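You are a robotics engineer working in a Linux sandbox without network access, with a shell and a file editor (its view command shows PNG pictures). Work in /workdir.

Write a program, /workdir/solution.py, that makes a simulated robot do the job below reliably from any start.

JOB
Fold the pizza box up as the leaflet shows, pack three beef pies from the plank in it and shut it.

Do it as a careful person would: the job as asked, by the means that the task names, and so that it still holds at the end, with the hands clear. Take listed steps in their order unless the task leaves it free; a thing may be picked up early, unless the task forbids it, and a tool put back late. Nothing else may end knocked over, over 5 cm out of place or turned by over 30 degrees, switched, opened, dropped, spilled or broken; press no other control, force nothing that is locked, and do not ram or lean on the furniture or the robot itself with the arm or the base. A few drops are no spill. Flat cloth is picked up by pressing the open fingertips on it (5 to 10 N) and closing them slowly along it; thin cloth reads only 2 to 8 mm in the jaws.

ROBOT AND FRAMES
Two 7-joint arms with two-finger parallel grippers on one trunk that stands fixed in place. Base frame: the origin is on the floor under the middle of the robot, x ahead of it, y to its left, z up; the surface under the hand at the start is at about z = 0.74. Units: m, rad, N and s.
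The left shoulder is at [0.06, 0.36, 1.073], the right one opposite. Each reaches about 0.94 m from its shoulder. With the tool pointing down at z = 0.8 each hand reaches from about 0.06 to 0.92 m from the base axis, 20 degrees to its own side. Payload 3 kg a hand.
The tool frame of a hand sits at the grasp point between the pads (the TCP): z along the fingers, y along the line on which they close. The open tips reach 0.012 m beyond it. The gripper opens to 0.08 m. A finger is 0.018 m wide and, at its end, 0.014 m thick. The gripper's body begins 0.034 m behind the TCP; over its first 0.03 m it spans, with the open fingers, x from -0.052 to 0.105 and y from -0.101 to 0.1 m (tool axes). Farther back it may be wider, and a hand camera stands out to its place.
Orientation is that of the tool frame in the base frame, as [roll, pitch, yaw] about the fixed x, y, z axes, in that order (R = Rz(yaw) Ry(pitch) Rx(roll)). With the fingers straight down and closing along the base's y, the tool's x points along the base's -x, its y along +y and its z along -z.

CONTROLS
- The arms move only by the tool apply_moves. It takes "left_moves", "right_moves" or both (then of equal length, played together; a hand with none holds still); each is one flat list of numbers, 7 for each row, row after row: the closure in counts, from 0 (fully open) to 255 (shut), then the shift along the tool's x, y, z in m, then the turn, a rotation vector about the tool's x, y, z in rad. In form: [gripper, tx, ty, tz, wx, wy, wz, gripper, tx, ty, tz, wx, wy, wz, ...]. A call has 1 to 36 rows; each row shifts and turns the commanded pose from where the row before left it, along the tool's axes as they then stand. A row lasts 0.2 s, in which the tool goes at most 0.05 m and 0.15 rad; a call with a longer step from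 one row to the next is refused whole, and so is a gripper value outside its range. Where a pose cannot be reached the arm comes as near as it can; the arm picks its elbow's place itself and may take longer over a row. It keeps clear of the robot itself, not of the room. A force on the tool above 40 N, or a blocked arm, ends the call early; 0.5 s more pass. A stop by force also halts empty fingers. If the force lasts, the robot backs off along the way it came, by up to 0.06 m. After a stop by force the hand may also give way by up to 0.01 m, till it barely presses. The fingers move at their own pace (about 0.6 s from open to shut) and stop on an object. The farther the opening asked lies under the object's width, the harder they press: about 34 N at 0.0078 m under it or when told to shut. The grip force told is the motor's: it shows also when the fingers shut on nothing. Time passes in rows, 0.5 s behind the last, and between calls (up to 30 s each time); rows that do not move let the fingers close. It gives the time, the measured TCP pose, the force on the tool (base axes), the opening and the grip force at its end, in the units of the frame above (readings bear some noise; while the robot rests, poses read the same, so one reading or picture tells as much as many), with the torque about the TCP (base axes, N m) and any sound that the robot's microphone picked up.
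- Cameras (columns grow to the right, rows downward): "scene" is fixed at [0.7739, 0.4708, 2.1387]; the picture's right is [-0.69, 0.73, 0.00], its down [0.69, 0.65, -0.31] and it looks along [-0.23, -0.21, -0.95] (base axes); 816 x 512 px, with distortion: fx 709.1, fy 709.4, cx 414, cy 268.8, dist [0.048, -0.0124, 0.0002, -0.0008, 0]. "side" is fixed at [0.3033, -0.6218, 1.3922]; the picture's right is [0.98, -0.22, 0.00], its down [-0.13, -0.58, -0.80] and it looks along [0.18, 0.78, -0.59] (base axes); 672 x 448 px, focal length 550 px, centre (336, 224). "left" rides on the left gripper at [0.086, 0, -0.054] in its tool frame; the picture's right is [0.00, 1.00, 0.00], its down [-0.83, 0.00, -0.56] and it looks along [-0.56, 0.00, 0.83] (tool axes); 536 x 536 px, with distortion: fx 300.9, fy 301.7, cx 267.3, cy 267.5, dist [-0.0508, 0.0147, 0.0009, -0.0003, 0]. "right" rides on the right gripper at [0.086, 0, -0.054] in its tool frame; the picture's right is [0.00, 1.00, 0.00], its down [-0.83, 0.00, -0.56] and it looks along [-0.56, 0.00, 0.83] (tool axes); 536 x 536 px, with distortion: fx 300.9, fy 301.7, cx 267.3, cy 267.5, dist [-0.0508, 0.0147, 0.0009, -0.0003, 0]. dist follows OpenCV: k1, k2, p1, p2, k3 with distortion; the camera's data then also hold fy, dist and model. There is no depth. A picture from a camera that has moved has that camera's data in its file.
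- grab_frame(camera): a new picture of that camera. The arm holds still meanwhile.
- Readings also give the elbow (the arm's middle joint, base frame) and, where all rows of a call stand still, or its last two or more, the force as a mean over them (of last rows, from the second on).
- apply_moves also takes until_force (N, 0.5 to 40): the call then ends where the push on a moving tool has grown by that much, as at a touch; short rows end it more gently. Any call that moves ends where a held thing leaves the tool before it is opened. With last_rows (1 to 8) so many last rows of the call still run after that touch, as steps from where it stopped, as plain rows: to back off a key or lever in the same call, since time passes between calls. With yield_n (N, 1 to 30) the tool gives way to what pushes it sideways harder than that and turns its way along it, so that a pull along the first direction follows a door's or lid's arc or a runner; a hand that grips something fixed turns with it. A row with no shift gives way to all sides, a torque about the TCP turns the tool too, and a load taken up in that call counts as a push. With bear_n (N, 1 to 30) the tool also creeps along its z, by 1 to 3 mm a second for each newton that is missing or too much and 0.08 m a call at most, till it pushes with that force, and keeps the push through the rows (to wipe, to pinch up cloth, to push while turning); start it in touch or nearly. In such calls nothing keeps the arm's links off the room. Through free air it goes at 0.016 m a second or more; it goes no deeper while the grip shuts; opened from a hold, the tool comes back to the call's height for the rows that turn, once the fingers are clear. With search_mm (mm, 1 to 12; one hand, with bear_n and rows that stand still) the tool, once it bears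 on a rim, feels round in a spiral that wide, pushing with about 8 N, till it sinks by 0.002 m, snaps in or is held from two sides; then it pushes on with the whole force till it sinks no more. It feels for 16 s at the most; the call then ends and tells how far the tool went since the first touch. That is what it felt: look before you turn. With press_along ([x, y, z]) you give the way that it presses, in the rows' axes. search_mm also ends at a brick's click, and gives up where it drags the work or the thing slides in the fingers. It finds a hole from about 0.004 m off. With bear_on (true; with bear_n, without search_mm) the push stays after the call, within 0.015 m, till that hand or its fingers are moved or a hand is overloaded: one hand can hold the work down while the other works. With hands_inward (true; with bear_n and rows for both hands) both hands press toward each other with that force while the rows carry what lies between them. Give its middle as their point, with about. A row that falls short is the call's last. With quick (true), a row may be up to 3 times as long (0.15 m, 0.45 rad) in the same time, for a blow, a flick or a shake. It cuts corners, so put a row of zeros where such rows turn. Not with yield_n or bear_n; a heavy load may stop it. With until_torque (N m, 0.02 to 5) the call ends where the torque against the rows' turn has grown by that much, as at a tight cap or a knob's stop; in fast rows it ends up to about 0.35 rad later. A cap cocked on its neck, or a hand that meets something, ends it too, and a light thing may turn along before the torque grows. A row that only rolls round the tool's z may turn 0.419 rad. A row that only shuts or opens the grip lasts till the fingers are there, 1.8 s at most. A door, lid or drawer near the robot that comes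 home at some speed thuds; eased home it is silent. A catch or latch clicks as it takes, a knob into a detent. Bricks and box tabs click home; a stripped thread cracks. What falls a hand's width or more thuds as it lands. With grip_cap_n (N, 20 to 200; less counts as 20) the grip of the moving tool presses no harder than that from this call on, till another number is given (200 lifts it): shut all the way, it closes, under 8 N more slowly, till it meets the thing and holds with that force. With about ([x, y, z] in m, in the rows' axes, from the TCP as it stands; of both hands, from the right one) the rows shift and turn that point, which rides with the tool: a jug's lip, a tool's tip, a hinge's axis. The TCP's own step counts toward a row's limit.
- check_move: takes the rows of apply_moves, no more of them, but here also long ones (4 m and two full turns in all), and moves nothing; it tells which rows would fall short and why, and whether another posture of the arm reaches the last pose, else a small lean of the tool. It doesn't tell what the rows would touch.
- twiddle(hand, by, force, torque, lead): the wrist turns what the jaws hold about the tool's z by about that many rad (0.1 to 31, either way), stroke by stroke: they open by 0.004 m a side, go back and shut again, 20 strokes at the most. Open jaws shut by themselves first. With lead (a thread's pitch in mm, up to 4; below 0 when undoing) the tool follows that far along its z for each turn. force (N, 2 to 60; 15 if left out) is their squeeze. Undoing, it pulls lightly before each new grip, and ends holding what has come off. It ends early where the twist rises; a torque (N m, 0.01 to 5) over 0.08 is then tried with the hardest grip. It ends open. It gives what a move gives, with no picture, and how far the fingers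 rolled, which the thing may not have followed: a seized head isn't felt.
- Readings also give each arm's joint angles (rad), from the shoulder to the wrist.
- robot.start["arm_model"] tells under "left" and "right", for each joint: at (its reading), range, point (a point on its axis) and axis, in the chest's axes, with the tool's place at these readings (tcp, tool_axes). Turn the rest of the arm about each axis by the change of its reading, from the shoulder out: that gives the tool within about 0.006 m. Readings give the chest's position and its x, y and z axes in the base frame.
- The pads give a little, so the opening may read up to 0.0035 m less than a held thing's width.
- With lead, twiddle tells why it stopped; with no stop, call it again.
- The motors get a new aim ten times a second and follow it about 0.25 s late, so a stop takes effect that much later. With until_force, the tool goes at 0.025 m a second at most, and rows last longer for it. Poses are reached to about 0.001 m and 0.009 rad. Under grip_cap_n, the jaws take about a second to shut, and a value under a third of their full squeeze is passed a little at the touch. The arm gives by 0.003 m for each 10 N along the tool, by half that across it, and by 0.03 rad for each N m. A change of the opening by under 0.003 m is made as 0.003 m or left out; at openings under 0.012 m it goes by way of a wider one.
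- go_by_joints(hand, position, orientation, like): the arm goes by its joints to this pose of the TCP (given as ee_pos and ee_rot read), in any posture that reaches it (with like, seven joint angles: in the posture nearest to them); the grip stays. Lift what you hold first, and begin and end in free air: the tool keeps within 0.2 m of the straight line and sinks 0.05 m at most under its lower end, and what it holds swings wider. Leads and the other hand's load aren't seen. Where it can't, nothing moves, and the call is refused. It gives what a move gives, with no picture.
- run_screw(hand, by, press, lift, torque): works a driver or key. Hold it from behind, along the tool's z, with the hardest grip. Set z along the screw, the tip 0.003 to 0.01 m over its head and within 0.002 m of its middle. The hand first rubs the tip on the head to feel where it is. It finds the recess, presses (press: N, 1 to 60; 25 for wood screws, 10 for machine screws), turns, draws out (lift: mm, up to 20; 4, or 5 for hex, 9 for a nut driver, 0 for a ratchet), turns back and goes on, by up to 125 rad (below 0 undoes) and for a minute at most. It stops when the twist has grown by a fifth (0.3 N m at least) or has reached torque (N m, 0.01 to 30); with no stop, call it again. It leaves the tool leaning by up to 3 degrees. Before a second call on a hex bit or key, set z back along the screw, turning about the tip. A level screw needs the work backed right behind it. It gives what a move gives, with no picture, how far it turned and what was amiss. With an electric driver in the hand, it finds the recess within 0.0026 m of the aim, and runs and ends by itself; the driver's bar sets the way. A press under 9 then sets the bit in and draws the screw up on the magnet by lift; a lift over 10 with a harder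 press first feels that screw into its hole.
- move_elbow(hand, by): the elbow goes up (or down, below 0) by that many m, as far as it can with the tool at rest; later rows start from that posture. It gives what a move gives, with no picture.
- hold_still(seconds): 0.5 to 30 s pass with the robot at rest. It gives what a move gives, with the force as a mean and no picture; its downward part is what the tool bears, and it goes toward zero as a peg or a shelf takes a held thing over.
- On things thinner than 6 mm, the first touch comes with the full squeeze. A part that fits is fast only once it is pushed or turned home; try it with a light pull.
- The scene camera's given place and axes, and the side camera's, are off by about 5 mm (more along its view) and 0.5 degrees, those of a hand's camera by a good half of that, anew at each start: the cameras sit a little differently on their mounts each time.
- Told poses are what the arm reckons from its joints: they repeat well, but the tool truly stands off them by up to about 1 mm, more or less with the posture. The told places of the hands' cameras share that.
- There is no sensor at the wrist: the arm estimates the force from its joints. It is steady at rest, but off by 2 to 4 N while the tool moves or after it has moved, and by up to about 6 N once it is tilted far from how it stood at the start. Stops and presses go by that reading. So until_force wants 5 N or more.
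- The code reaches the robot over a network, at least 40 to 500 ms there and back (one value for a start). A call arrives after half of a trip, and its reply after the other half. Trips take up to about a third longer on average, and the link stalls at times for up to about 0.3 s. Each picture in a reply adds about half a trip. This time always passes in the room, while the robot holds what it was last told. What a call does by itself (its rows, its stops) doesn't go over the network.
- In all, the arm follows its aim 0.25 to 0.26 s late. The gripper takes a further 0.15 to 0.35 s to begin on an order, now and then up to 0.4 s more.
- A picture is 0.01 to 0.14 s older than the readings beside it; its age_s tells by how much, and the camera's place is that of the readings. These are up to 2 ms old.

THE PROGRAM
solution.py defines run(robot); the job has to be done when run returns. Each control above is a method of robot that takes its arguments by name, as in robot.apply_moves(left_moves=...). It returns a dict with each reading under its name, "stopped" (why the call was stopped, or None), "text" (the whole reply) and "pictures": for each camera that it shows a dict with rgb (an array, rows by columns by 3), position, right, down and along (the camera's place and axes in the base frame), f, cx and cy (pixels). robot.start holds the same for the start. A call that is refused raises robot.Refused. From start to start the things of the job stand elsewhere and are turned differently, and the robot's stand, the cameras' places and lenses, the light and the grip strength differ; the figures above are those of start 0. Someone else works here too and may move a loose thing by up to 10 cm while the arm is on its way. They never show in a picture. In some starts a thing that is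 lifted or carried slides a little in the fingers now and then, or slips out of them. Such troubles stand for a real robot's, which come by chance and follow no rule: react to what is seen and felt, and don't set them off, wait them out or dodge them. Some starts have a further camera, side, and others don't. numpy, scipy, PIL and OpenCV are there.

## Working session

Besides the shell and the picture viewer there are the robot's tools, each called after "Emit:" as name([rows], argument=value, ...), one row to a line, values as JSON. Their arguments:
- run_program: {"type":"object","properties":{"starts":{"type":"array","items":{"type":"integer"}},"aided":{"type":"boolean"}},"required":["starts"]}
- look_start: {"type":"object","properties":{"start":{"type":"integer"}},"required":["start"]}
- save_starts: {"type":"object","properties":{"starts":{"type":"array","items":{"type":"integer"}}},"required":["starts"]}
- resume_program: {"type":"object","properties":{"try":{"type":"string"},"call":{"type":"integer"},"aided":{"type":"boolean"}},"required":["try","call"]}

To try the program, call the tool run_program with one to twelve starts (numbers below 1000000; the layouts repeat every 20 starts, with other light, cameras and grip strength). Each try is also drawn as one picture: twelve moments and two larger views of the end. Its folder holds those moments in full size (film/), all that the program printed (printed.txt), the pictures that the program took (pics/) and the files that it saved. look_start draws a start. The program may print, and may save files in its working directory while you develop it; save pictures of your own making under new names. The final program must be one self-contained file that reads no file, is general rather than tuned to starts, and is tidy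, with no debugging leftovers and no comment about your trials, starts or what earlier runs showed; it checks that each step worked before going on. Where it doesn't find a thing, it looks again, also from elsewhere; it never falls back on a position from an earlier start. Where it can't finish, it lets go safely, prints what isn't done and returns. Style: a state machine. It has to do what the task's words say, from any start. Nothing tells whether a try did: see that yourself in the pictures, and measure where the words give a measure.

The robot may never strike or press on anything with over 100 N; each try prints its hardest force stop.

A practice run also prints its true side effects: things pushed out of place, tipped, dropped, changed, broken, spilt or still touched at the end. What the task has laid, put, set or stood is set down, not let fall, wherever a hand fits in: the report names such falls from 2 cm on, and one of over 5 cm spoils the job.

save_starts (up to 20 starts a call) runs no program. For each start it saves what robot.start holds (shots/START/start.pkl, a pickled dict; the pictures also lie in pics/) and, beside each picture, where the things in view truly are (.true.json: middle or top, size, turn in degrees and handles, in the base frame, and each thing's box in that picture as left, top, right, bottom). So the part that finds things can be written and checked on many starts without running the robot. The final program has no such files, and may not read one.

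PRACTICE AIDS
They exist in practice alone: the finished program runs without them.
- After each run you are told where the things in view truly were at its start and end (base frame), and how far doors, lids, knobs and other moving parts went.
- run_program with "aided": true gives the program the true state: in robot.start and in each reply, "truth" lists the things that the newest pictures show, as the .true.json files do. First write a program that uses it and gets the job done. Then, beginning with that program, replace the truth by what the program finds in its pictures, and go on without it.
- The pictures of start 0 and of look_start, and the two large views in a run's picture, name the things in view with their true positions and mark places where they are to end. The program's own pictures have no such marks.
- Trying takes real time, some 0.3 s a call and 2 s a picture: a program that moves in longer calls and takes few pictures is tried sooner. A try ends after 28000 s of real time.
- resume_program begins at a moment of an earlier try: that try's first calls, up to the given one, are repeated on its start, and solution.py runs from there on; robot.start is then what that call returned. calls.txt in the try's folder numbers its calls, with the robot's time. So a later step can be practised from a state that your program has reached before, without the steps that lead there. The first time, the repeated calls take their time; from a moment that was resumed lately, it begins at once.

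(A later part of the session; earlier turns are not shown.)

Emit:
run_program(starts=[250,251,253,255,240,241,242,243,244,245,246,247])

```text
start 250: the program ran to its end; ended at 239 s after 120 calls; force stops 0; side effects: none; picture: runs/147_start250/film.png
truly, at the start (base frame, m): pizza box middle [0.606, 0.196, 0.741], turned 171.0 degrees; beef pie middle [0.679, 0.505, 0.766], turned -94.0 degrees; pizza box inside top [0.606, 0.195, 0.743], turned 171.0 degrees; beef pie middle [0.581, 0.499, 0.766], turned -54.0 degrees; beef pie middle [0.484, 0.518, 0.766], turned -14.0 degrees; pizza box back wall middle [0.588, 0.077, 0.741], turned to -0.0 degrees (shut 90.0, open 0.0); pizza box right back ear middle [0.474, 0.095, 0.741], turned to 0.0 degrees (shut 90.0, open 0.0); pizza box right side middle [0.492, 0.214, 0.741], turned to 0.0 degrees (shut 90.0, open 0.0); pizza box lid middle [0.57, -0.037, 0.741], turned to 0.0 degrees (shut 90.0, open 0.0); pizza box right lid wing middle [0.465, -0.024, 0.741], turned to 0.0 degrees (shut 90.0, open 0.0); pizza box left back ear middle [0.702, 0.06, 0.741], turned to 0.0 degrees (shut 90.0, open 0.0); pizza box left side middle [0.72, 0.179, 0.741], turned to 0.0 degrees (shut 90.0, open 0.0); pizza box left lid wing middle [0.674, -0.057, 0.741], turned to 0.0 degrees (shut 90.0, open 0.0); pizza box front wall middle [0.624, 0.316, 0.741], turned to -0.0 degrees (shut 90.0, open 0.0); pizza box right front ear middle [0.511, 0.335, 0.741], turned to -0.0 degrees (shut 90.0, open 0.0); pizza box lid flap middle [0.553, -0.147, 0.741], turned to 0.0 degrees (shut 90.0, open 0.0)
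truly, at the end (base frame, m): pizza box middle [0.493, -0.028, 0.742], turned 179.0 degrees; beef pie middle [0.679, 0.505, 0.766], turned -94.0 degrees; pizza box inside top [0.493, -0.03, 0.743], turned 179.0 degrees; beef pie middle [0.581, 0.499, 0.766], turned -54.0 degrees; beef pie middle [0.484, 0.518, 0.766], turned -14.0 degrees; pizza box lid middle [0.487, -0.264, 0.742], turned to -0.0 degrees (shut 90.0, open 0.0); pizza box front wall middle [0.496, 0.092, 0.742], turned to -0.0 degrees (shut 90.0, open 0.0); pizza box wall top middle [0.497, 0.12, 0.741], turned to -0.0 degrees (shut 90.0, open 0.0); pizza box right front ear middle [0.386, 0.097, 0.756], turned to -0.0 degrees (shut 90.0, open 0.0); pizza box back wall middle [0.49, -0.149, 0.742], turned to 0.0 degrees (shut 90.0, open 0.0); pizza box inner wall middle [0.497, 0.147, 0.742], turned to 0.1 degrees (shut 90.0, open 0.0); pizza box left front ear middle [0.608, 0.091, 0.753], turned to 0.3 degrees (shut 90.0, open 0.0); pizza box right side middle [0.382, -0.026, 0.756], turned to 38.1 degrees (shut 90.0, open 0.0); pizza box right lid wing middle [0.381, -0.265, 0.742], turned to 0.1 degrees (shut 90.0, open 0.0); pizza box left lid wing middle [0.593, -0.27, 0.742], turned to 0.0 degrees (shut 90.0, open 0.0); pizza box left side middle [0.605, -0.031, 0.753], turned to 29.1 degrees (shut 90.0, open 0.0)
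truly, parts that move: pizza box back wall turns from 90 (shut) to 0 (open) degrees: -0 at the start, -0.6 to 0.1 on the way, 0 at the end; pizza box right back ear turns from 90 (shut) to 0 (open) degrees: 0 at the start, 0 to 0.2 on the way, 0.1 at the end; pizza box right side turns from 90 (shut) to 0 (open) degrees: 0 at the start, 0 to 71.5 on the way, 38.1 at the end; pizza box lid turns from 90 (shut) to 0 (open) degrees: 0 at the start, -0.1 to 0.2 on the way, -0 at the end; pizza box right lid wing turns from 90 (shut) to 0 (open) degrees: 0 at the start, 0 to 0.1 on the way, 0.1 at the end; pizza box left back ear turns from 90 (shut) to 0 (open) degrees: 0 at the start, 0 to 0.2 on the way, 0.2 at the end; pizza box left side turns from 90 (shut) to 0 (open) degrees: 0 at the start, -0.1 to 54.8 on the way, 29.1 at the end; pizza box left lid wing turns from 90 (shut) to 0 (open) degrees: 0 at the start, 0 to 0 on the way, 0 at the end
While folding the side walls: out of reach
While folding the side walls: out of reach
While folding the side walls: out of reach
While folding the side walls: out of reach
While folding the side walls: out of reach
Not finished: folding the side walls did not succeed, and the steps after it are not done.

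start 251: the program ran to its end; ended at 212 s after 127 calls; force stops 0; side effects: none; picture: runs/147_start251/film.png
truly, at the start (base frame, m): pizza box middle [0.67, 0.062, 0.741], turned 142.0 degrees; beef pie middle [0.676, 0.449, 0.766], turned -50.0 degrees; pizza box inside top [0.669, 0.061, 0.743], turned 142.0 degrees; beef pie middle [0.578, 0.461, 0.766], turned -10.0 degrees; beef pie middle [0.774, 0.46, 0.766], turned -90.0 degrees; pizza box back wall middle [0.597, -0.033, 0.741], turned to -0.0 degrees (shut 90.0, open 0.0); plank middle [0.676, 0.455, 0.746], turned 90.0 degrees; pizza box right back ear middle [0.506, 0.038, 0.741], turned to 0.0 degrees (shut 90.0, open 0.0); pizza box left back ear middle [0.688, -0.103, 0.741], turned to 0.0 degrees (shut 90.0, open 0.0); pizza box right side middle [0.579, 0.133, 0.741], turned to 0.0 degrees (shut 90.0, open 0.0); pizza box lid middle [0.526, -0.124, 0.741], turned to 0.0 degrees (shut 90.0, open 0.0); pizza box left side middle [0.762, -0.008, 0.741], turned to 0.0 degrees (shut 90.0, open 0.0); pizza box right lid wing middle [0.44, -0.062, 0.741], turned to 0.0 degrees (shut 90.0, open 0.0); pizza box left lid wing middle [0.608, -0.192, 0.741], turned to 0.0 degrees (shut 90.0, open 0.0); pizza box front wall middle [0.744, 0.158, 0.741], turned to -0.0 degrees (shut 90.0, open 0.0); pizza box wall top middle [0.761, 0.18, 0.741], turned to -0.0 degrees (shut 90.0, open 0.0)
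truly, at the end (base frame, m): pizza box middle [0.559, -0.021, 0.741], turned -179.0 degrees; beef pie middle [0.676, 0.449, 0.766], turned -50.0 degrees; pizza box inside top [0.559, -0.023, 0.743], turned -179.0 degrees; beef pie middle [0.578, 0.461, 0.766], turned -10.0 degrees; beef pie middle [0.774, 0.46, 0.766], turned -90.0 degrees; pizza box lid middle [0.564, -0.257, 0.742], turned to -0.0 degrees (shut 90.0, open 0.0); pizza box front wall middle [0.557, 0.1, 0.742], turned to 0.1 degrees (shut 90.0, open 0.0); pizza box wall top middle [0.556, 0.127, 0.742], turned to -0.0 degrees (shut 90.0, open 0.0); pizza box back wall middle [0.562, -0.142, 0.742], turned to 0.0 degrees (shut 90.0, open 0.0); pizza box right front ear middle [0.445, 0.099, 0.755], turned to 0.0 degrees (shut 90.0, open 0.0); pizza box inner wall middle [0.556, 0.154, 0.742], turned to 0.0 degrees (shut 90.0, open 0.0); pizza box left front ear middle [0.669, 0.104, 0.753], turned to -0.2 degrees (shut 90.0, open 0.0); pizza box right lid wing middle [0.459, -0.263, 0.742], turned to 0.0 degrees (shut 90.0, open 0.0); pizza box left lid wing middle [0.67, -0.258, 0.742], turned to 0.1 degrees (shut 90.0, open 0.0); pizza box right side middle [0.448, -0.023, 0.755], turned to 33.3 degrees (shut 90.0, open 0.0); pizza box left side middle [0.672, -0.019, 0.753], turned to 28.8 degrees (shut 90.0, open 0.0)
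truly, parts that move: pizza box back wall turns from 90 (shut) to 0 (open) degrees: -0 at the start, -0.7 to 0.1 on the way, 0 at the end; pizza box right back ear turns from 90 (shut) to 0 (open) degrees: 0 at the start, 0 to 0 on the way, 0 at the end; pizza box left back ear turns from 90 (shut) to 0 (open) degrees: 0 at the start, 0 to 0 on the way, 0 at the end; pizza box right side turns from 90 (shut) to 0 (open) degrees: 0 at the start, 0 to 66.3 on the way, 33.3 at the end; pizza box lid turns from 90 (shut) to 0 (open) degrees: 0 at the start, -0.1 to 0.3 on the way, -0 at the end; pizza box left side turns from 90 (shut) to 0 (open) degrees: 0 at the start, 0 to 55.1 on the way, 28.8 at the end; pizza box right lid wing turns from 90 (shut) to 0 (open) degrees: 0 at the start, 0 to 0 on the way, 0 at the end; pizza box left lid wing turns from 90 (shut) to 0 (open) degrees: 0 at the start, 0 to 0.1 on the way, 0.1 at the end
While folding the side walls: out of reach
While folding the side walls: out of reach
While folding the side walls: out of reach
While folding the side walls: out of reach
While folding the side walls: out of reach
Not finished: folding the side walls did not succeed, and the steps after it are not done.

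start 253: the program ran to its end; ended at 759 s after 324 calls; force stops 0; side effects: none; picture: runs/147_start253/film.png
truly, at the start (base frame, m): pizza box middle [0.462, -0.012, 0.741], turned -177.0 degrees; beef pie middle [0.536, 0.318, 0.766], turned -100.0 degrees; pizza box inside top [0.462, -0.014, 0.743], turned -177.0 degrees; beef pie middle [0.344, 0.354, 0.766], turned -20.0 degrees; beef pie middle [0.438, 0.324, 0.766], turned -60.0 degrees; plank middle [0.439, 0.33, 0.746], turned 80.0 degrees; pizza box left side middle [0.578, -0.007, 0.741], turned to 0.0 degrees (shut 90.0, open 0.0); pizza box inner wall middle [0.453, 0.162, 0.741], turned to 0.0 degrees (shut 90.0, open 0.0); pizza box front wall middle [0.456, 0.108, 0.741], turned to -0.0 degrees (shut 90.0, open 0.0); box leaflet middle [0.769, -0.043, 0.873], turned -85.0 degrees; pizza box left front ear middle [0.571, 0.116, 0.741], turned to -0.0 degrees (shut 90.0, open 0.0); pizza box wall top middle [0.455, 0.136, 0.741], turned to -0.0 degrees (shut 90.0, open 0.0); pizza box back wall middle [0.468, -0.133, 0.741], turned to -0.0 degrees (shut 90.0, open 0.0); pizza box left back ear middle [0.584, -0.127, 0.741], turned to 0.0 degrees (shut 90.0, open 0.0); pizza box right side middle [0.347, -0.018, 0.741], turned to 0.0 degrees (shut 90.0, open 0.0); pizza box right front ear middle [0.341, 0.104, 0.741], turned to -0.0 degrees (shut 90.0, open 0.0)
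truly, at the end (base frame, m): pizza box middle [0.433, 0.019, 0.741], turned 179.0 degrees; beef pie middle [0.432, -0.008, 0.757], turned -102.0 degrees; pizza box inside top [0.433, 0.018, 0.743], turned 179.0 degrees; beef pie middle [0.39, 0.053, 0.757], turned -62.0 degrees; beef pie middle [0.475, 0.05, 0.757], turned -44.0 degrees; pizza box wall top middle [0.435, 0.113, 0.79], turned to 80.2 degrees (shut 90.0, open 0.0); pizza box lid middle [0.433, 0.015, 0.789], turned to 89.6 degrees (shut 90.0, open 0.0); pizza box lid flap middle [0.434, 0.103, 0.77], turned to 99.6 degrees (shut 90.0, open 0.0); pizza box inner wall middle [0.435, 0.109, 0.767], turned to 98.9 degrees (shut 90.0, open 0.0); pizza box front wall middle [0.435, 0.116, 0.766], turned to 89.5 degrees (shut 90.0, open 0.0); pizza box right front ear middle [0.372, 0.114, 0.766], turned to 89.6 degrees (shut 90.0, open 0.0); pizza box left front ear middle [0.497, 0.111, 0.766], turned to 89.6 degrees (shut 90.0, open 0.0); pizza box right lid wing middle [0.345, 0.02, 0.771], turned to 87.6 degrees (shut 90.0, open 0.0); pizza box left lid wing middle [0.521, 0.016, 0.771], turned to 87.6 degrees (shut 90.0, open 0.0); pizza box back wall middle [0.431, -0.077, 0.766], turned to 90.4 degrees (shut 90.0, open 0.0); pizza box right side middle [0.341, 0.021, 0.766], turned to 89.1 degrees (shut 90.0, open 0.0)
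truly, parts that move: pizza box left side turns from 90 (shut) to 0 (open) degrees: 0 at the start, 0 to 136.2 on the way, 89.1 at the end; pizza box inner wall turns from 90 (shut) to 0 (open) degrees: 0 at the start, 0 to 108.2 on the way, 98.9 at the end; pizza box front wall turns from 90 (shut) to 0 (open) degrees: -0 at the start, -0.1 to 90.6 on the way, 89.5 at the end; pizza box left front ear turns from 90 (shut) to 0 (open) degrees: -0 at the start, -2.4 to 157.5 on the way, 89.6 at the end; pizza box wall top turns from 90 (shut) to 0 (open) degrees: -0 at the start, -0.2 to 89.8 on the way, 80.2 at the end; pizza box back wall turns from 90 (shut) to 0 (open) degrees: -0 at the start, -0.7 to 90.5 on the way, 90.4 at the end; pizza box left back ear turns from 90 (shut) to 0 (open) degrees: 0 at the start, -2.5 to 157.4 on the way, 90.7 at the end; pizza box right side turns from 90 (shut) to 0 (open) degrees: 0 at the start, 0 to 136.8 on the way, 89.1 at the end
The box is folded, packed and shut.

start 255: the program ran to its end; ended at 708 s after 335 calls; force stops 0; side effects: none; picture: runs/147_start255/film.png
truly, at the start (base frame, m): pizza box middle [0.387, 0.09, 0.741], turned -175.0 degrees; beef pie middle [0.513, 0.53, 0.766], turned -144.0 degrees; pizza box inside top [0.388, 0.088, 0.743], turned -175.0 degrees; beef pie middle [0.378, 0.388, 0.766], turned 136.0 degrees; beef pie middle [0.436, 0.467, 0.766], turned 176.0 degrees; pizza box left side middle [0.503, 0.101, 0.741], turned to 0.0 degrees (shut 90.0, open 0.0); pizza box left back ear middle [0.513, -0.019, 0.741], turned to 0.0 degrees (shut 90.0, open 0.0); pizza box back wall middle [0.398, -0.03, 0.741], turned to -0.0 degrees (shut 90.0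, open 0.0); box leaflet middle [0.692, -0.086, 0.873], turned -95.0 degrees; pizza box left front ear middle [0.491, 0.222, 0.741], turned to -0.0 degrees (shut 90.0, open 0.0); pizza box left lid wing middle [0.515, -0.139, 0.741], turned to 0.0 degrees (shut 90.0, open 0.0); plank middle [0.441, 0.463, 0.746], turned -44.0 degrees; pizza box front wall middle [0.376, 0.21, 0.741], turned to -0.0 degrees (shut 90.0, open 0.0); pizza box lid middle [0.409, -0.145, 0.741], turned to 0.0 degrees (shut 90.0, open 0.0); pizza box right side middle [0.272, 0.079, 0.741], turned to 0.0 degrees (shut 90.0, open 0.0); pizza box right back ear middle [0.283, -0.04, 0.741], turned to 0.0 degrees (shut 90.0, open 0.0)
truly, at the end (base frame, m): pizza box middle [0.404, 0.025, 0.741], turned -178.0 degrees; beef pie middle [0.406, -0.001, 0.757], turned 104.0 degrees; pizza box inside top [0.404, 0.023, 0.743], turned -178.0 degrees; beef pie middle [0.362, 0.056, 0.757], turned 89.0 degrees; beef pie middle [0.445, 0.06, 0.757], turned 129.0 degrees; pizza box wall top middle [0.401, 0.118, 0.79], turned to 79.8 degrees (shut 90.0, open 0.0); pizza box lid middle [0.405, 0.02, 0.789], turned to 89.8 degrees (shut 90.0, open 0.0); pizza box lid flap middle [0.402, 0.108, 0.77], turned to 99.6 degrees (shut 90.0, open 0.0); pizza box inner wall middle [0.401, 0.114, 0.767], turned to 99.2 degrees (shut 90.0, open 0.0); pizza box front wall middle [0.401, 0.121, 0.766], turned to 89.5 degrees (shut 90.0, open 0.0); pizza box right front ear middle [0.339, 0.116, 0.766], turned to 89.6 degrees (shut 90.0, open 0.0); pizza box left front ear middle [0.464, 0.12, 0.766], turned to 89.6 degrees (shut 90.0, open 0.0); pizza box right lid wing middle [0.317, 0.02, 0.77], turned to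 87.6 degrees (shut 90.0, open 0.0); pizza box left lid wing middle [0.492, 0.026, 0.77], turned to 87.6 degrees (shut 90.0, open 0.0); pizza box back wall middle [0.408, -0.072, 0.766], turned to 90.3 degrees (shut 90.0, open 0.0); pizza box right side middle [0.313, 0.022, 0.766], turned to 89.1 degrees (shut 90.0, open 0.0)
truly, parts that move: pizza box left side turns from 90 (shut) to 0 (open) degrees: 0 at the start, 0 to 137.1 on the way, 89.1 at the end; pizza box left back ear turns from 90 (shut) to 0 (open) degrees: 0 at the start, -3.8 to 156.9 on the way, 89.8 at the end; pizza box back wall turns from 90 (shut) to 0 (open) degrees: -0 at the start, -2.6 to 90.5 on the way, 90.3 at the end; pizza box left front ear turns from 90 (shut) to 0 (open) degrees: -0 at the start, -3.7 to 157.1 on the way, 89.6 at the end; pizza box left lid wing turns from 90 (shut) to 0 (open) degrees: 0 at the start, 0 to 100.1 on the way, 87.6 at the end; pizza box front wall turns from 90 (shut) to 0 (open) degrees: -0 at the start, -0.1 to 90.6 on the way, 89.5 at the end; pizza box lid turns from 90 (shut) to 0 (open) degrees: 0 at the start, -1.9 to 89.8 on the way, 89.8 at the end; pizza box right side turns from 90 (shut) to 0 (open) degrees: 0 at the start, 0 to 136.3 on the way, 89.1 at the end
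The box is folded, packed and shut.

start 240: the program ran to its end; ended at 636 s after 330 calls; force stops 0; side effects: none; picture: runs/147_start240/film.png
truly, at the start (base frame, m): pizza box middle [0.433, 0.145, 0.741], turned -157.0 degrees; beef pie middle [0.491, 0.568, 0.766], turned 44.0 degrees; pizza box inside top [0.434, 0.143, 0.743], turned -157.0 degrees; beef pie middle [0.628, 0.427, 0.766], turned 124.0 degrees; beef pie middle [0.568, 0.506, 0.766], turned 84.0 degrees; box leaflet middle [0.774, 0.016, 0.873], turned -90.0 degrees; pizza box left lid wing middle [0.624, -0.035, 0.741], turned to 0.0 degrees (shut 90.0, open 0.0); pizza box left back ear middle [0.586, 0.079, 0.741], turned to 0.0 degrees (shut 90.0, open 0.0); pizza box inner wall middle [0.365, 0.306, 0.741], turned to 0.0 degrees (shut 90.0, open 0.0); pizza box wall top middle [0.376, 0.281, 0.741], turned to -0.0 degrees (shut 90.0, open 0.0); pizza box lid middle [0.525, -0.073, 0.741], turned to 0.0 degrees (shut 90.0, open 0.0); plank middle [0.564, 0.502, 0.746], turned -136.0 degrees; pizza box left front ear middle [0.492, 0.303, 0.741], turned to -0.0 degrees (shut 90.0, open 0.0); pizza box back wall middle [0.48, 0.034, 0.741], turned to -0.0 degrees (shut 90.0, open 0.0); pizza box front wall middle [0.386, 0.256, 0.741], turned to -0.0 degrees (shut 90.0, open 0.0); pizza box left side middle [0.54, 0.19, 0.741], turned to 0.0 degrees (shut 90.0, open 0.0)
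truly, at the end (base frame, m): pizza box middle [0.431, 0.032, 0.741], turned -178.0 degrees; beef pie middle [0.431, 0.007, 0.757], turned 39.0 degrees; pizza box inside top [0.431, 0.03, 0.743], turned -178.0 degrees; beef pie middle [0.39, 0.065, 0.757], turned -5.0 degrees; beef pie middle [0.472, 0.068, 0.757], turned -44.0 degrees; pizza box wall top middle [0.429, 0.125, 0.79], turned to 80.1 degrees (shut 90.0, open 0.0); pizza box lid middle [0.431, 0.027, 0.789], turned to 89.9 degrees (shut 90.0, open 0.0); pizza box lid flap middle [0.429, 0.115, 0.769], turned to 100.1 degrees (shut 90.0, open 0.0); pizza box inner wall middle [0.429, 0.121, 0.767], turned to 99.0 degrees (shut 90.0, open 0.0); pizza box front wall middle [0.429, 0.128, 0.766], turned to 89.5 degrees (shut 90.0, open 0.0); pizza box right front ear middle [0.366, 0.123, 0.766], turned to 89.6 degrees (shut 90.0, open 0.0); pizza box left front ear middle [0.491, 0.127, 0.766], turned to 89.6 degrees (shut 90.0, open 0.0); pizza box right lid wing middle [0.344, 0.028, 0.77], turned to 87.7 degrees (shut 90.0, open 0.0); pizza box left lid wing middle [0.519, 0.033, 0.77], turned to 87.7 degrees (shut 90.0, open 0.0); pizza box right side middle [0.339, 0.029, 0.766], turned to 89.2 degrees (shut 90.0, open 0.0); pizza box left side middle [0.523, 0.034, 0.766], turned to 89.2 degrees (shut 90.0, open 0.0)
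truly, parts that move: pizza box left lid wing turns from 90 (shut) to 0 (open) degrees: 0 at the start, 0 to 100.5 on the way, 87.7 at the end; pizza box left back ear turns from 90 (shut) to 0 (open) degrees: 0 at the start, -4.6 to 158 on the way, 90.8 at the end; pizza box inner wall turns from 90 (shut) to 0 (open) degrees: 0 at the start, 0 to 109.4 on the way, 99 at the end; pizza box wall top turns from 90 (shut) to 0 (open) degrees: -0 at the start, -0.2 to 90.4 on the way, 80.1 at the end; pizza box lid turns from 90 (shut) to 0 (open) degrees: 0 at the start, -2 to 89.9 on the way, 89.9 at the end; pizza box left front ear turns from 90 (shut) to 0 (open) degrees: -0 at the start, -4.5 to 156.7 on the way, 89.6 at the end; pizza box back wall turns from 90 (shut) to 0 (open) degrees: -0 at the start, -0.7 to 90.5 on the way, 90.5 at the end; pizza box front wall turns from 90 (shut) to 0 (open) degrees: -0 at the start, -0 to 90.6 on the way, 89.5 at the end
The box is folded, packed and shut.

start 241: the program ran to its end; ended at 775 s after 347 calls; force stops 0; side effects: none; picture: runs/147_start241/film.png
truly, at the start (base frame, m): pizza box middle [0.531, 0.166, 0.741], turned -172.0 degrees; beef pie middle [0.501, 0.479, 0.766], turned 73.0 degrees; pizza box inside top [0.532, 0.165, 0.743], turned -172.0 degrees; beef pie middle [0.689, 0.423, 0.766], turned 153.0 degrees; beef pie middle [0.598, 0.463, 0.766], turned 113.0 degrees; pizza box back wall middle [0.549, 0.047, 0.741], turned to -0.0 degrees (shut 90.0, open 0.0); pizza box left back ear middle [0.663, 0.064, 0.741], turned to 0.0 degrees (shut 90.0, open 0.0); pizza box lid middle [0.565, -0.068, 0.741], turned to 0.0 degrees (shut 90.0, open 0.0); pizza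 box left lid wing middle [0.671, -0.055, 0.741], turned to 0.0 degrees (shut 90.0, open 0.0); pizza box right back ear middle [0.434, 0.031, 0.741], turned to 0.0 degrees (shut 90.0, open 0.0); pizza box left side middle [0.646, 0.183, 0.741], turned to 0.0 degrees (shut 90.0, open 0.0); pizza box right lid wing middle [0.461, -0.086, 0.741], turned to 0.0 degrees (shut 90.0, open 0.0); pizza box right side middle [0.417, 0.15, 0.741], turned to 0.0 degrees (shut 90.0, open 0.0); box leaflet middle [0.888, 0.053, 0.873], turned -96.0 degrees; pizza box lid flap middle [0.581, -0.177, 0.741], turned to 0.0 degrees (shut 90.0, open 0.0); pizza box right front ear middle [0.399, 0.271, 0.741], turned to -0.0 degrees (shut 90.0, open 0.0)
truly, at the end (base frame, m): pizza box middle [0.456, 0.03, 0.741], turned -175.0 degrees; beef pie middle [0.458, 0.003, 0.757], turned 77.0 degrees; pizza box inside top [0.456, 0.028, 0.743], turned -175.0 degrees; beef pie middle [0.41, 0.059, 0.757], turned 28.0 degrees; beef pie middle [0.495, 0.067, 0.757], turned -11.0 degrees; pizza box wall top middle [0.448, 0.123, 0.79], turned to 79.7 degrees (shut 90.0, open 0.0); pizza box lid middle [0.456, 0.025, 0.789], turned to 89.9 degrees (shut 90.0, open 0.0); pizza box lid flap middle [0.449, 0.113, 0.769], turned to 99.4 degrees (shut 90.0, open 0.0); pizza box inner wall middle [0.448, 0.119, 0.767], turned to 99.3 degrees (shut 90.0, open 0.0); pizza box front wall middle [0.447, 0.126, 0.766], turned to 89.5 degrees (shut 90.0, open 0.0); pizza box right front ear middle [0.385, 0.118, 0.766], turned to 89.6 degrees (shut 90.0, open 0.0); pizza box left front ear middle [0.51, 0.128, 0.766], turned to 89.6 degrees (shut 90.0, open 0.0); pizza box right lid wing middle [0.368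, 0.021, 0.77], turned to 87.6 degrees (shut 90.0, open 0.0); pizza box left lid wing middle [0.543, 0.036, 0.77], turned to 87.6 degrees (shut 90.0, open 0.0); pizza box right side middle [0.364, 0.022, 0.766], turned to 89.2 degrees (shut 90.0, open 0.0); pizza box left side middle [0.547, 0.037, 0.766], turned to 89.2 degrees (shut 90.0, open 0.0)
truly, parts that move: pizza box back wall turns from 90 (shut) to 0 (open) degrees: -0 at the start, -0.7 to 90.5 on the way, 90.4 at the end; pizza box left back ear turns from 90 (shut) to 0 (open) degrees: 0 at the start, -4.7 to 156.5 on the way, 90.1 at the end; pizza box lid turns from 90 (shut) to 0 (open) degrees: 0 at the start, -2 to 89.9 on the way, 89.9 at the end; pizza box left lid wing turns from 90 (shut) to 0 (open) degrees: 0 at the start, 0 to 98.9 on the way, 87.6 at the end; pizza box right back ear turns from 90 (shut) to 0 (open) degrees: 0 at the start, -3 to 155.5 on the way, 89.9 at the end; pizza box left side turns from 90 (shut) to 0 (open) degrees: 0 at the start, 0 to 137.7 on the way, 89.2 at the end; pizza box right lid wing turns from 90 (shut) to 0 (open) degrees: 0 at the start, 0 to 92.5 on the way, 87.6 at the end; pizza box right side turns from 90 (shut) to 0 (open) degrees: 0 at the start, 0 to 136.5 on the way, 89.2 at the end
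The box is folded, packed and shut.

start 242: the program ran to its end; ended at 867 s after 389 calls; force stops 1, the hardest at 40 N; side effects: none; picture: runs/147_start242/film.png
truly, at the start (base frame, m): pizza box middle [0.652, 0.174, 0.741], turned 174.0 degrees; beef pie middle [0.641, 0.608, 0.766], turned 166.0 degrees; pizza box inside top [0.652, 0.173, 0.743], turned 174.0 degrees; beef pie middle [0.544, 0.626, 0.766], turned 126.0 degrees; beef pie middle [0.446, 0.621, 0.766], turned 86.0 degrees; pizza box right back ear middle [0.524, 0.068, 0.741], turned to 0.0 degrees (shut 90.0, open 0.0); pizza box right side middle [0.537, 0.187, 0.741], turned to 0.0 degrees (shut 90.0, open 0.0); pizza box right lid wing middle [0.52, -0.052, 0.741], turned to 0.0 degrees (shut 90.0, open 0.0); pizza box back wall middle [0.639, 0.054, 0.741], turned to -0.0 degrees (shut 90.0, open 0.0); pizza box lid middle [0.626, -0.061, 0.741], turned to 0.0 degrees (shut 90.0, open 0.0); plank middle [0.544, 0.62, 0.746], turned -94.0 degrees; pizza box right front ear middle [0.551, 0.309, 0.741], turned to -0.0 degrees (shut 90.0, open 0.0); pizza box left back ear middle [0.753, 0.042, 0.741], turned to 0.0 degrees (shut 90.0, open 0.0); pizza box lid flap middle [0.613, -0.171, 0.741], turned to 0.0 degrees (shut 90.0, open 0.0); pizza box front wall middle [0.665, 0.294, 0.741], turned to -0.0 degrees (shut 90.0, open 0.0); pizza box left lid wing middle [0.73, -0.076, 0.741], turned to 0.0 degrees (shut 90.0, open 0.0)
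truly, at the end (base frame, m): pizza box middle [0.492, 0.026, 0.741], turned -178.0 degrees; pizza box inside top [0.492, 0.024, 0.743], turned -178.0 degrees; beef pie middle [0.534, 0.062, 0.757], turned -2.0 degrees; pizza box wall top middle [0.489, 0.119, 0.79], turned to 79.9 degrees (shut 90.0, open 0.0); pizza box lid middle [0.492, 0.021, 0.789], turned to 89.8 degrees (shut 90.0, open 0.0); pizza box lid flap middle [0.489, 0.109, 0.769], turned to 99.5 degrees (shut 90.0, open 0.0); pizza box inner wall middle [0.489, 0.115, 0.767], turned to 99.1 degrees (shut 90.0, open 0.0); pizza box front wall middle [0.489, 0.123, 0.766], turned to 89.5 degrees (shut 90.0, open 0.0); pizza box right front ear middle [0.426, 0.117, 0.766], turned to 89.6 degrees (shut 90.0, open 0.0); pizza box left front ear middle [0.551, 0.121, 0.766], turned to 89.6 degrees (shut 90.0, open 0.0); pizza box right lid wing middle [0.404, 0.021, 0.77], turned to 87.6 degrees (shut 90.0, open 0.0); pizza box left lid wing middle [0.58, 0.028, 0.77], turned to 87.6 degrees (shut 90.0, open 0.0); pizza box right side middle [0.4, 0.023, 0.766], turned to 89.2 degrees (shut 90.0, open 0.0); pizza box left side middle [0.584, 0.029, 0.766], turned to 89.2 degrees (shut 90.0, open 0.0); pizza box back wall middle [0.496, -0.071, 0.766], turned to 90.5 degrees (shut 90.0, open 0.0); pizza box right back ear middle [0.431, -0.069, 0.766], turned to 90.8 degrees (shut 90.0, open 0.0)
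truly, parts that move: pizza box right back ear turns from 90 (shut) to 0 (open) degrees: 0 at the start, -3 to 157.9 on the way, 90.8 at the end; pizza box right side turns from 90 (shut) to 0 (open) degrees: 0 at the start, 0 to 136.5 on the way, 89.2 at the end; pizza box right lid wing turns from 90 (shut) to 0 (open) degrees: 0 at the start, 0 to 97.7 on the way, 87.6 at the end; pizza box back wall turns from 90 (shut) to 0 (open) degrees: -0 at the start, -0.6 to 90.5 on the way, 90.5 at the end; pizza box lid turns from 90 (shut) to 0 (open) degrees: 0 at the start, -1.9 to 89.8 on the way, 89.8 at the end; pizza box right front ear turns from 90 (shut) to 0 (open) degrees: -0 at the start, -2.9 to 157.1 on the way, 89.6 at the end; pizza box left back ear turns from 90 (shut) to 0 (open) degrees: 0 at the start, -1.8 to 156.3 on the way, 90 at the end; pizza box lid flap turns from 90 (shut) to 0 (open) degrees: 0 at the start, 0 to 172 on the way, 99.5 at the end
While folding the front ears: stopped in row 11 (right hand): the force on the tool passed its limit at 40 N (the readings are from after the stop); the commanded pose is now the measured one
The box is folded, packed and shut.

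start 243: the program ran to its end; ended at 721 s after 342 calls; force stops 0; side effects: none; picture: runs/147_start243/film.png
truly, at the start (base frame, m): pizza box middle [0.437, 0.067, 0.741], turned -173.0 degrees; beef pie middle [0.401, 0.397, 0.766], turned -26.0 degrees; pizza box inside top [0.437, 0.066, 0.743], turned -173.0 degrees; beef pie middle [0.492, 0.359, 0.766], turned -66.0 degrees; beef pie middle [0.59, 0.344, 0.766], turned -106.0 degrees; pizza box left side middle [0.552, 0.082, 0.741], turned to 0.0 degrees (shut 90.0, open 0.0); pizza box front wall middle [0.421, 0.187, 0.741], turned to -0.0 degrees (shut 90.0, open 0.0); pizza box left front ear middle [0.536, 0.204, 0.741], turned to -0.0 degrees (shut 90.0, open 0.0); pizza box back wall middle [0.453, -0.052, 0.741], turned to -0.0 degrees (shut 90.0, open 0.0); pizza box wall top middle [0.418, 0.214, 0.741], turned to -0.0 degrees (shut 90.0, open 0.0); pizza box left back ear middle [0.567, -0.037, 0.741], turned to 0.0 degrees (shut 90.0, open 0.0); pizza box right side middle [0.322, 0.052, 0.741], turned to 0.0 degrees (shut 90.0, open 0.0); pizza box inner wall middle [0.414, 0.241, 0.741], turned to 0.0 degrees (shut 90.0, open 0.0); pizza box right front ear middle [0.306, 0.174, 0.741], turned to -0.0 degrees (shut 90.0, open 0.0); pizza box right back ear middle [0.338, -0.067, 0.741], turned to 0.0 degrees (shut 90.0, open 0.0); box leaflet middle [0.754, -0.075, 0.873], turned -76.0 degrees
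truly, at the end (base frame, m): pizza box middle [0.438, 0.015, 0.741], turned -175.0 degrees; beef pie middle [0.44, -0.011, 0.757], turned -101.0 degrees; pizza box inside top [0.439, 0.013, 0.743], turned -175.0 degrees; beef pie middle [0.392, 0.046, 0.757], turned -87.0 degrees; beef pie middle [0.477, 0.051, 0.757], turned -81.0 degrees; pizza box wall top middle [0.431, 0.108, 0.79], turned to 80.2 degrees (shut 90.0, open 0.0); pizza box lid middle [0.439, 0.01, 0.79], turned to 89.4 degrees (shut 90.0, open 0.0); pizza box lid flap middle [0.432, 0.098, 0.771], turned to 99.5 degrees (shut 90.0, open 0.0); pizza box inner wall middle [0.431, 0.104, 0.767], turned to 98.9 degrees (shut 90.0, open 0.0); pizza box front wall middle [0.43, 0.112, 0.766], turned to 89.5 degrees (shut 90.0, open 0.0); pizza box left front ear middle [0.493, 0.113, 0.766], turned to 89.6 degrees (shut 90.0, open 0.0); pizza box right front ear middle [0.368, 0.103, 0.766], turned to 89.6 degrees (shut 90.0, open 0.0); pizza box left lid wing middle [0.526, 0.021, 0.771], turned to 87.6 degrees (shut 90.0, open 0.0); pizza box right lid wing middle [0.351, 0.007, 0.771], turned to 87.6 degrees (shut 90.0, open 0.0); pizza box back wall middle [0.446, -0.081, 0.766], turned to 90.4 degrees (shut 90.0, open 0.0); pizza box left side middle [0.53, 0.023, 0.766], turned to 89.1 degrees (shut 90.0, open 0.0)
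truly, parts that move: pizza box left side turns from 90 (shut) to 0 (open) degrees: 0 at the start, 0 to 139.2 on the way, 89.1 at the end; pizza box front wall turns from 90 (shut) to 0 (open) degrees: -0 at the start, -0 to 90.6 on the way, 89.5 at the end; pizza box left front ear turns from 90 (shut) to 0 (open) degrees: -0 at the start, -6.8 to 157.4 on the way, 89.6 at the end; pizza box back wall turns from 90 (shut) to 0 (open) degrees: -0 at the start, -0.7 to 90.4 on the way, 90.4 at the end; pizza box wall top turns from 90 (shut) to 0 (open) degrees: -0 at the start, -0.2 to 95.9 on the way, 80.2 at the end; pizza box left back ear turns from 90 (shut) to 0 (open) degrees: 0 at the start, -6.8 to 157.4 on the way, 90.3 at the end; pizza box right side turns from 90 (shut) to 0 (open) degrees: 0 at the start, 0 to 136.9 on the way, 89.1 at the end; pizza box inner wall turns from 90 (shut) to 0 (open) degrees: 0 at the start, 0 to 109.3 on the way, 98.9 at the end
While folding the flap: a finger did not come down on the bare table
The box is folded, packed and shut.

start 244: the program ran to its end; ended at 896 s after 381 calls; force stops 1, the hardest at 43 N; side effects: none; picture: runs/147_start244/film.png
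truly, at the start (base frame, m): pizza box middle [0.448, 0.072, 0.741], turned 180.0 degrees; beef pie middle [0.466, 0.364, 0.766], turned -23.0 degrees; pizza box inside top [0.448, 0.07, 0.743], turned 180.0 degrees; beef pie middle [0.656, 0.318, 0.766], turned -103.0 degrees; beef pie middle [0.558, 0.329, 0.766], turned -63.0 degrees; box leaflet middle [0.73, -0.061, 0.873], turned -86.0 degrees; pizza box left side middle [0.563, 0.071, 0.741], turned to 0.0 degrees (shut 90.0, open 0.0); pizza box left back ear middle [0.562, -0.049, 0.741], turned to 0.0 degrees (shut 90.0, open 0.0); pizza box left front ear middle [0.564, 0.194, 0.741], turned to -0.0 degrees (shut 90.0, open 0.0); pizza box back wall middle [0.447, -0.049, 0.741], turned to -0.0 degrees (shut 90.0, open 0.0); pizza box left lid wing middle [0.552, -0.168, 0.741], turned to 0.0 degrees (shut 90.0, open 0.0); plank middle [0.56, 0.335, 0.746], turned 77.0 degrees; pizza box inner wall middle [0.449, 0.247, 0.741], turned to 0.0 degrees (shut 90.0, open 0.0); pizza box front wall middle [0.449, 0.193, 0.741], turned to -0.0 degrees (shut 90.0, open 0.0); pizza box wall top middle [0.449, 0.22, 0.741], turned to -0.0 degrees (shut 90.0, open 0.0); pizza box lid middle [0.446, -0.164, 0.741], turned to 0.0 degrees (shut 90.0, open 0.0)
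truly, at the end (base frame, m): pizza box middle [0.436, 0.02, 0.741], turned -179.0 degrees; beef pie middle [0.438, -0.006, 0.757], turned -102.0 degrees; pizza box inside top [0.436, 0.018, 0.743], turned -179.0 degrees; beef pie middle [0.394, 0.052, 0.757], turned -62.0 degrees; beef pie middle [0.476, 0.055, 0.757], turned -51.0 degrees; pizza box wall top middle [0.434, 0.113, 0.79], turned to 79.3 degrees (shut 90.0, open 0.0); pizza box lid middle [0.436, 0.015, 0.789], turned to 89.6 degrees (shut 90.0, open 0.0); pizza box lid flap middle [0.434, 0.104, 0.77], turned to 99.0 degrees (shut 90.0, open 0.0); pizza box inner wall middle [0.434, 0.11, 0.767], turned to 99.7 degrees (shut 90.0, open 0.0); pizza box front wall middle [0.434, 0.117, 0.766], turned to 89.5 degrees (shut 90.0, open 0.0); pizza box right front ear middle [0.371, 0.112, 0.766], turned to 89.6 degrees (shut 90.0, open 0.0); pizza box left front ear middle [0.497, 0.115, 0.766], turned to 89.6 degrees (shut 90.0, open 0.0); pizza box right lid wing middle [0.349, 0.016, 0.771], turned to 87.6 degrees (shut 90.0, open 0.0); pizza box left lid wing middle [0.524, 0.021, 0.771], turned to 87.6 degrees (shut 90.0, open 0.0); pizza box right side middle [0.344, 0.018, 0.766], turned to 89.1 degrees (shut 90.0, open 0.0); pizza box left side middle [0.528, 0.022, 0.766], turned to 89.1 degrees (shut 90.0, open 0.0)
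truly, parts that move: pizza box left side turns from 90 (shut) to 0 (open) degrees: 0 at the start, 0 to 137.1 on the way, 89.1 at the end; pizza box left back ear turns from 90 (shut) to 0 (open) degrees: 0 at the start, -3.9 to 157 on the way, 90.4 at the end; pizza box left front ear turns from 90 (shut) to 0 (open) degrees: -0 at the start, -3.7 to 156.8 on the way, 89.6 at the end; pizza box back wall turns from 90 (shut) to 0 (open) degrees: -0 at the start, -0.7 to 90.5 on the way, 90.5 at the end; pizza box left lid wing turns from 90 (shut) to 0 (open) degrees: 0 at the start, 0 to 99.2 on the way, 87.6 at the end; pizza box inner wall turns from 90 (shut) to 0 (open) degrees: 0 at the start, 0 to 113 on the way, 99.7 at the end; pizza box front wall turns from 90 (shut) to 0 (open) degrees: -0 at the start, -0.2 to 90.6 on the way, 89.5 at the end; pizza box wall top turns from 90 (shut) to 0 (open) degrees: -0 at the start, -0.3 to 80.6 on the way, 79.3 at the end
While rolling the front wall over: stopped in row 13 (left hand): the force on the tool passed its limit at 43 N (the readings are from after the stop); the commanded pose is now the measured one
The box is folded, packed and shut.

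start 245: the program ran to its end; ended at 643 s after 332 calls; force stops 0; side effects: none; picture: runs/147_start245/film.png
truly, at the start (base frame, m): pizza box middle [0.467, 0.004, 0.741], turned 159.0 degrees; beef pie middle [0.364, 0.327, 0.766], turned 92.0 degrees; pizza box inside top [0.467, 0.003, 0.743], turned 159.0 degrees; beef pie middle [0.462, 0.342, 0.766], turned 132.0 degrees; beef pie middle [0.56, 0.333, 0.766], turned 172.0 degrees; pizza box left front ear middle [0.618, 0.078, 0.741], turned to -0.0 degrees (shut 90.0, open 0.0); pizza box left side middle [0.575, -0.036, 0.741], turned to 0.0 degrees (shut 90.0, open 0.0); pizza box front wall middle [0.51, 0.117, 0.741], turned to -0.0 degrees (shut 90.0, open 0.0); box leaflet middle [0.855, -0.004, 0.873], turned -74.0 degrees; plank middle [0.462, 0.336, 0.746], turned -88.0 degrees; pizza box wall top middle [0.519, 0.143, 0.741], turned to -0.0 degrees (shut 90.0, open 0.0); pizza box inner wall middle [0.529, 0.168, 0.741], turned to 0.0 degrees (shut 90.0, open 0.0); pizza box left back ear middle [0.533, -0.149, 0.741], turned to 0.0 degrees (shut 90.0, open 0.0); pizza box back wall middle [0.425, -0.109, 0.741], turned to -0.0 degrees (shut 90.0, open 0.0); pizza box right front ear middle [0.402, 0.16, 0.741], turned to -0.0 degrees (shut 90.0, open 0.0); pizza box right side middle [0.359, 0.045, 0.741], turned to 0.0 degrees (shut 90.0, open 0.0)
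truly, at the end (base frame, m): pizza box middle [0.432, 0.027, 0.741], turned -179.0 degrees; beef pie middle [0.432, 0.001, 0.757], turned 92.0 degrees; pizza box inside top [0.432, 0.025, 0.743], turned -179.0 degrees; beef pie middle [0.39, 0.063, 0.757], turned 172.0 degrees; beef pie middle [0.473, 0.063, 0.757], turned 122.0 degrees; pizza box wall top middle [0.431, 0.121, 0.79], turned to 79.6 degrees (shut 90.0, open 0.0); pizza box lid middle [0.432, 0.023, 0.789], turned to 89.9 degrees (shut 90.0, open 0.0); pizza box lid flap middle [0.431, 0.11, 0.769], turned to 99.9 degrees (shut 90.0, open 0.0); pizza box inner wall middle [0.431, 0.117, 0.767], turned to 99.4 degrees (shut 90.0, open 0.0); pizza box front wall middle [0.431, 0.124, 0.766], turned to 89.5 degrees (shut 90.0, open 0.0); pizza box right front ear middle [0.368, 0.12, 0.766], turned to 89.6 degrees (shut 90.0, open 0.0); pizza box left front ear middle [0.493, 0.121, 0.766], turned to 89.6 degrees (shut 90.0, open 0.0); pizza box right lid wing middle [0.344, 0.025, 0.77], turned to 87.6 degrees (shut 90.0, open 0.0); pizza box left lid wing middle [0.519, 0.026, 0.77], turned to 87.6 degrees (shut 90.0, open 0.0); pizza box right side middle [0.34, 0.026, 0.766], turned to 89.1 degrees (shut 90.0, open 0.0); pizza box back wall middle [0.432, -0.069, 0.766], turned to 90.4 degrees (shut 90.0, open 0.0)
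truly, parts that move: pizza box left front ear turns from 90 (shut) to 0 (open) degrees: -0 at the start, -1.6 to 155.8 on the way, 89.6 at the end; pizza box left side turns from 90 (shut) to 0 (open) degrees: 0 at the start, 0 to 135.6 on the way, 89.1 at the end; pizza box front wall turns from 90 (shut) to 0 (open) degrees: -0 at the start, -0.1 to 90.6 on the way, 89.5 at the end; pizza box wall top turns from 90 (shut) to 0 (open) degrees: -0 at the start, -0.2 to 90.5 on the way, 79.6 at the end; pizza box inner wall turns from 90 (shut) to 0 (open) degrees: 0 at the start, 0 to 109.8 on the way, 99.4 at the end; pizza box left back ear turns from 90 (shut) to 0 (open) degrees: 0 at the start, -1.7 to 156.4 on the way, 89.8 at the end; pizza box back wall turns from 90 (shut) to 0 (open) degrees: -0 at the start, -0.6 to 90.4 on the way, 90.4 at the end; pizza box right front ear turns from 90 (shut) to 0 (open) degrees: -0 at the start, -2.4 to 156.9 on the way, 89.6 at the end
The box is folded, packed and shut.

start 246: the program ran to its end; ended at 694 s after 349 calls; force stops 0; side effects: none; picture: runs/147_start246/film.png
truly, at the start (base frame, m): pizza box middle [0.437, 0.114, 0.741], turned 174.0 degrees; beef pie middle [0.481, 0.493, 0.766], turned -34.0 degrees; pizza box inside top [0.436, 0.112, 0.743], turned 174.0 degrees; beef pie middle [0.572, 0.532, 0.766], turned -74.0 degrees; beef pie middle [0.384, 0.477, 0.766], turned 6.0 degrees; plank middle [0.48, 0.498, 0.746], turned 106.0 degrees; pizza box left side middle [0.552, 0.101, 0.741], turned to 0.0 degrees (shut 90.0, open 0.0); pizza box back wall middle [0.424, -0.007, 0.741], turned to -0.0 degrees (shut 90.0, open 0.0); pizza box left back ear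 middle [0.539, -0.018, 0.741], turned to 0.0 degrees (shut 90.0, open 0.0); pizza box front wall middle [0.449, 0.234, 0.741], turned to -0.0 degrees (shut 90.0, open 0.0); pizza box left front ear middle [0.564, 0.223, 0.741], turned to -0.0 degrees (shut 90.0, open 0.0); pizza box right side middle [0.322, 0.126, 0.741], turned to 0.0 degrees (shut 90.0, open 0.0); pizza box wall top middle [0.452, 0.261, 0.741], turned to -0.0 degrees (shut 90.0, open 0.0); pizza box right back ear middle [0.309, 0.006, 0.741], turned to 0.0 degrees (shut 90.0, open 0.0); pizza box inner wall middle [0.455, 0.288, 0.741], turned to 0.0 degrees (shut 90.0, open 0.0); pizza box right front ear middle [0.335, 0.247, 0.741], turned to -0.0 degrees (shut 90.0, open 0.0)
truly, at the end (base frame, m): pizza box middle [0.436, 0.021, 0.741], turned -179.0 degrees; beef pie middle [0.438, -0.004, 0.757], turned -82.0 degrees; pizza box inside top [0.436, 0.019, 0.743], turned -179.0 degrees; beef pie middle [0.394, 0.055, 0.757], turned -123.0 degrees; pizza box wall top middle [0.434, 0.114, 0.79], turned to 80.1 degrees (shut 90.0, open 0.0); pizza box lid middle [0.436, 0.016, 0.789], turned to 89.6 degrees (shut 90.0, open 0.0); pizza box lid flap middle [0.434, 0.104, 0.77], turned to 99.1 degrees (shut 90.0, open 0.0); pizza box inner wall middle [0.434, 0.11, 0.767], turned to 98.9 degrees (shut 90.0, open 0.0); pizza box front wall middle [0.434, 0.118, 0.766], turned to 89.5 degrees (shut 90.0, open 0.0); pizza box left front ear middle [0.497, 0.116, 0.766], turned to 89.6 degrees (shut 90.0, open 0.0); pizza box right front ear middle [0.371, 0.113, 0.766], turned to 89.6 degrees (shut 90.0, open 0.0); pizza box left lid wing middle [0.524, 0.021, 0.771], turned to 87.6 degrees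 (shut 90.0, open 0.0); pizza box right lid wing middle [0.348, 0.018, 0.771], turned to 87.6 degrees (shut 90.0, open 0.0); pizza box back wall middle [0.438, -0.076, 0.766], turned to 90.4 degrees (shut 90.0, open 0.0); pizza box left side middle [0.528, 0.023, 0.766], turned to 89.1 degrees (shut 90.0, open 0.0); pizza box right side middle [0.344, 0.019, 0.766], turned to 89.1 degrees (shut 90.0, open 0.0)
truly, parts that move: pizza box left side turns from 90 (shut) to 0 (open) degrees: 0 at the start, 0 to 137.1 on the way, 89.1 at the end; pizza box back wall turns from 90 (shut) to 0 (open) degrees: -0 at the start, -2.4 to 90.5 on the way, 90.4 at the end; pizza box left back ear turns from 90 (shut) to 0 (open) degrees: 0 at the start, -3.9 to 158.4 on the way, 90.2 at the end; pizza box front wall turns from 90 (shut) to 0 (open) degrees: -0 at the start, -0.1 to 90.6 on the way, 89.5 at the end; pizza box left front ear turns from 90 (shut) to 0 (open) degrees: -0 at the start, -3.7 to 158.2 on the way, 89.6 at the end; pizza box right side turns from 90 (shut) to 0 (open) degrees: 0 at the start, 0 to 136 on the way, 89.1 at the end; pizza box wall top turns from 90 (shut) to 0 (open) degrees: -0 at the start, -0.2 to 92.3 on the way, 80.1 at the end; pizza box right back ear turns from 90 (shut) to 0 (open) degrees: 0 at the start, -2.4 to 155.9 on the way, 89.2 at the end
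The box is folded, packed and shut.

start 247: the program ran to its end; ended at 717 s after 343 calls; force stops 0; side effects: none; picture: runs/147_start247/film.png
truly, at the start (base frame, m): pizza box middle [0.418, -0.062, 0.741], turned -167.0 degrees; beef pie middle [0.47, 0.28, 0.766], turned 64.0 degrees; pizza box inside top [0.419, -0.064, 0.743], turned -167.0 degrees; beef pie middle [0.523, 0.468, 0.766], turned -16.0 degrees; beef pie middle [0.508, 0.371, 0.766], turned 24.0 degrees; pizza box left side middle [0.531, -0.035, 0.741], turned to 0.0 degrees (shut 90.0, open 0.0); pizza box left front ear middle [0.503, 0.084, 0.741], turned to -0.0 degrees (shut 90.0, open 0.0); pizza box left back ear middle [0.558, -0.152, 0.741], turned to 0.0 degrees (shut 90.0, open 0.0); pizza box front wall middle [0.391, 0.056, 0.741], turned to -0.0 degrees (shut 90.0, open 0.0); plank middle [0.502, 0.372, 0.746], turned 164.0 degrees; pizza box back wall middle [0.446, -0.18, 0.741], turned to -0.0 degrees (shut 90.0, open 0.0); pizza box wall top middle [0.384, 0.082, 0.741], turned to -0.0 degrees (shut 90.0, open 0.0); pizza box right side middle [0.306, -0.089, 0.741], turned to 0.0 degrees (shut 90.0, open 0.0); pizza box inner wall middle [0.378, 0.108, 0.741], turned to 0.0 degrees (shut 90.0, open 0.0); pizza box right front ear middle [0.278, 0.031, 0.741], turned to -0.0 degrees (shut 90.0, open 0.0); pizza box right back ear middle [0.334, -0.206, 0.741], turned to 0.0 degrees (shut 90.0, open 0.0)
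truly, at the end (base frame, m): pizza box middle [0.431, 0.012, 0.741], turned -178.0 degrees; beef pie middle [0.432, -0.015, 0.757], turned 67.0 degrees; pizza box inside top [0.431, 0.011, 0.743], turned -178.0 degrees; beef pie middle [0.388, 0.043, 0.757], turned -9.0 degrees; beef pie middle [0.472, 0.045, 0.757], turned -103.0 degrees; pizza box wall top middle [0.428, 0.106, 0.79], turned to 80.6 degrees (shut 90.0, open 0.0); pizza box lid middle [0.431, 0.008, 0.789], turned to 89.8 degrees (shut 90.0, open 0.0); pizza box lid flap middle [0.429, 0.096, 0.769], turned to 100.1 degrees (shut 90.0, open 0.0); pizza box inner wall middle [0.428, 0.102, 0.767], turned to 98.4 degrees (shut 90.0, open 0.0); pizza box front wall middle [0.428, 0.109, 0.766], turned to 89.5 degrees (shut 90.0, open 0.0); pizza box left front ear middle [0.491, 0.108, 0.766], turned to 89.6 degrees (shut 90.0, open 0.0); pizza box right front ear middle [0.366, 0.104, 0.766], turned to 89.6 degrees (shut 90.0, open 0.0); pizza box left lid wing middle [0.519, 0.014, 0.77], turned to 87.6 degrees (shut 90.0, open 0.0); pizza box right lid wing middle [0.344, 0.008, 0.77], turned to 87.6 degrees (shut 90.0, open 0.0); pizza box left side middle [0.523, 0.015, 0.766], turned to 89.2 degrees (shut 90.0, open 0.0); pizza box right side middle [0.339, 0.01, 0.766], turned to 89.2 degrees (shut 90.0, open 0.0)
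truly, parts that move: pizza box left side turns from 90 (shut) to 0 (open) degrees: 0 at the start, 0 to 134.2 on the way, 89.2 at the end; pizza box left front ear turns from 90 (shut) to 0 (open) degrees: -0 at the start, -0 to 156.6 on the way, 89.6 at the end; pizza box left back ear turns from 90 (shut) to 0 (open) degrees: 0 at the start, 0 to 157.3 on the way, 90.1 at the end; pizza box front wall turns from 90 (shut) to 0 (open) degrees: -0 at the start, -0.2 to 90.6 on the way, 89.5 at the end; pizza box back wall turns from 90 (shut) to 0 (open) degrees: -0 at the start, -2.6 to 90.5 on the way, 90.5 at the end; pizza box wall top turns from 90 (shut) to 0 (open) degrees: -0 at the start, -0.3 to 90.1 on the way, 80.6 at the end; pizza box right side turns from 90 (shut) to 0 (open) degrees: 0 at the start, 0 to 138.8 on the way, 89.2 at the end; pizza box inner wall turns from 90 (shut) to 0 (open) degrees: 0 at the start, 0 to 110.6 on the way, 98.4 at the end
The box is folded, packed and shut.
```

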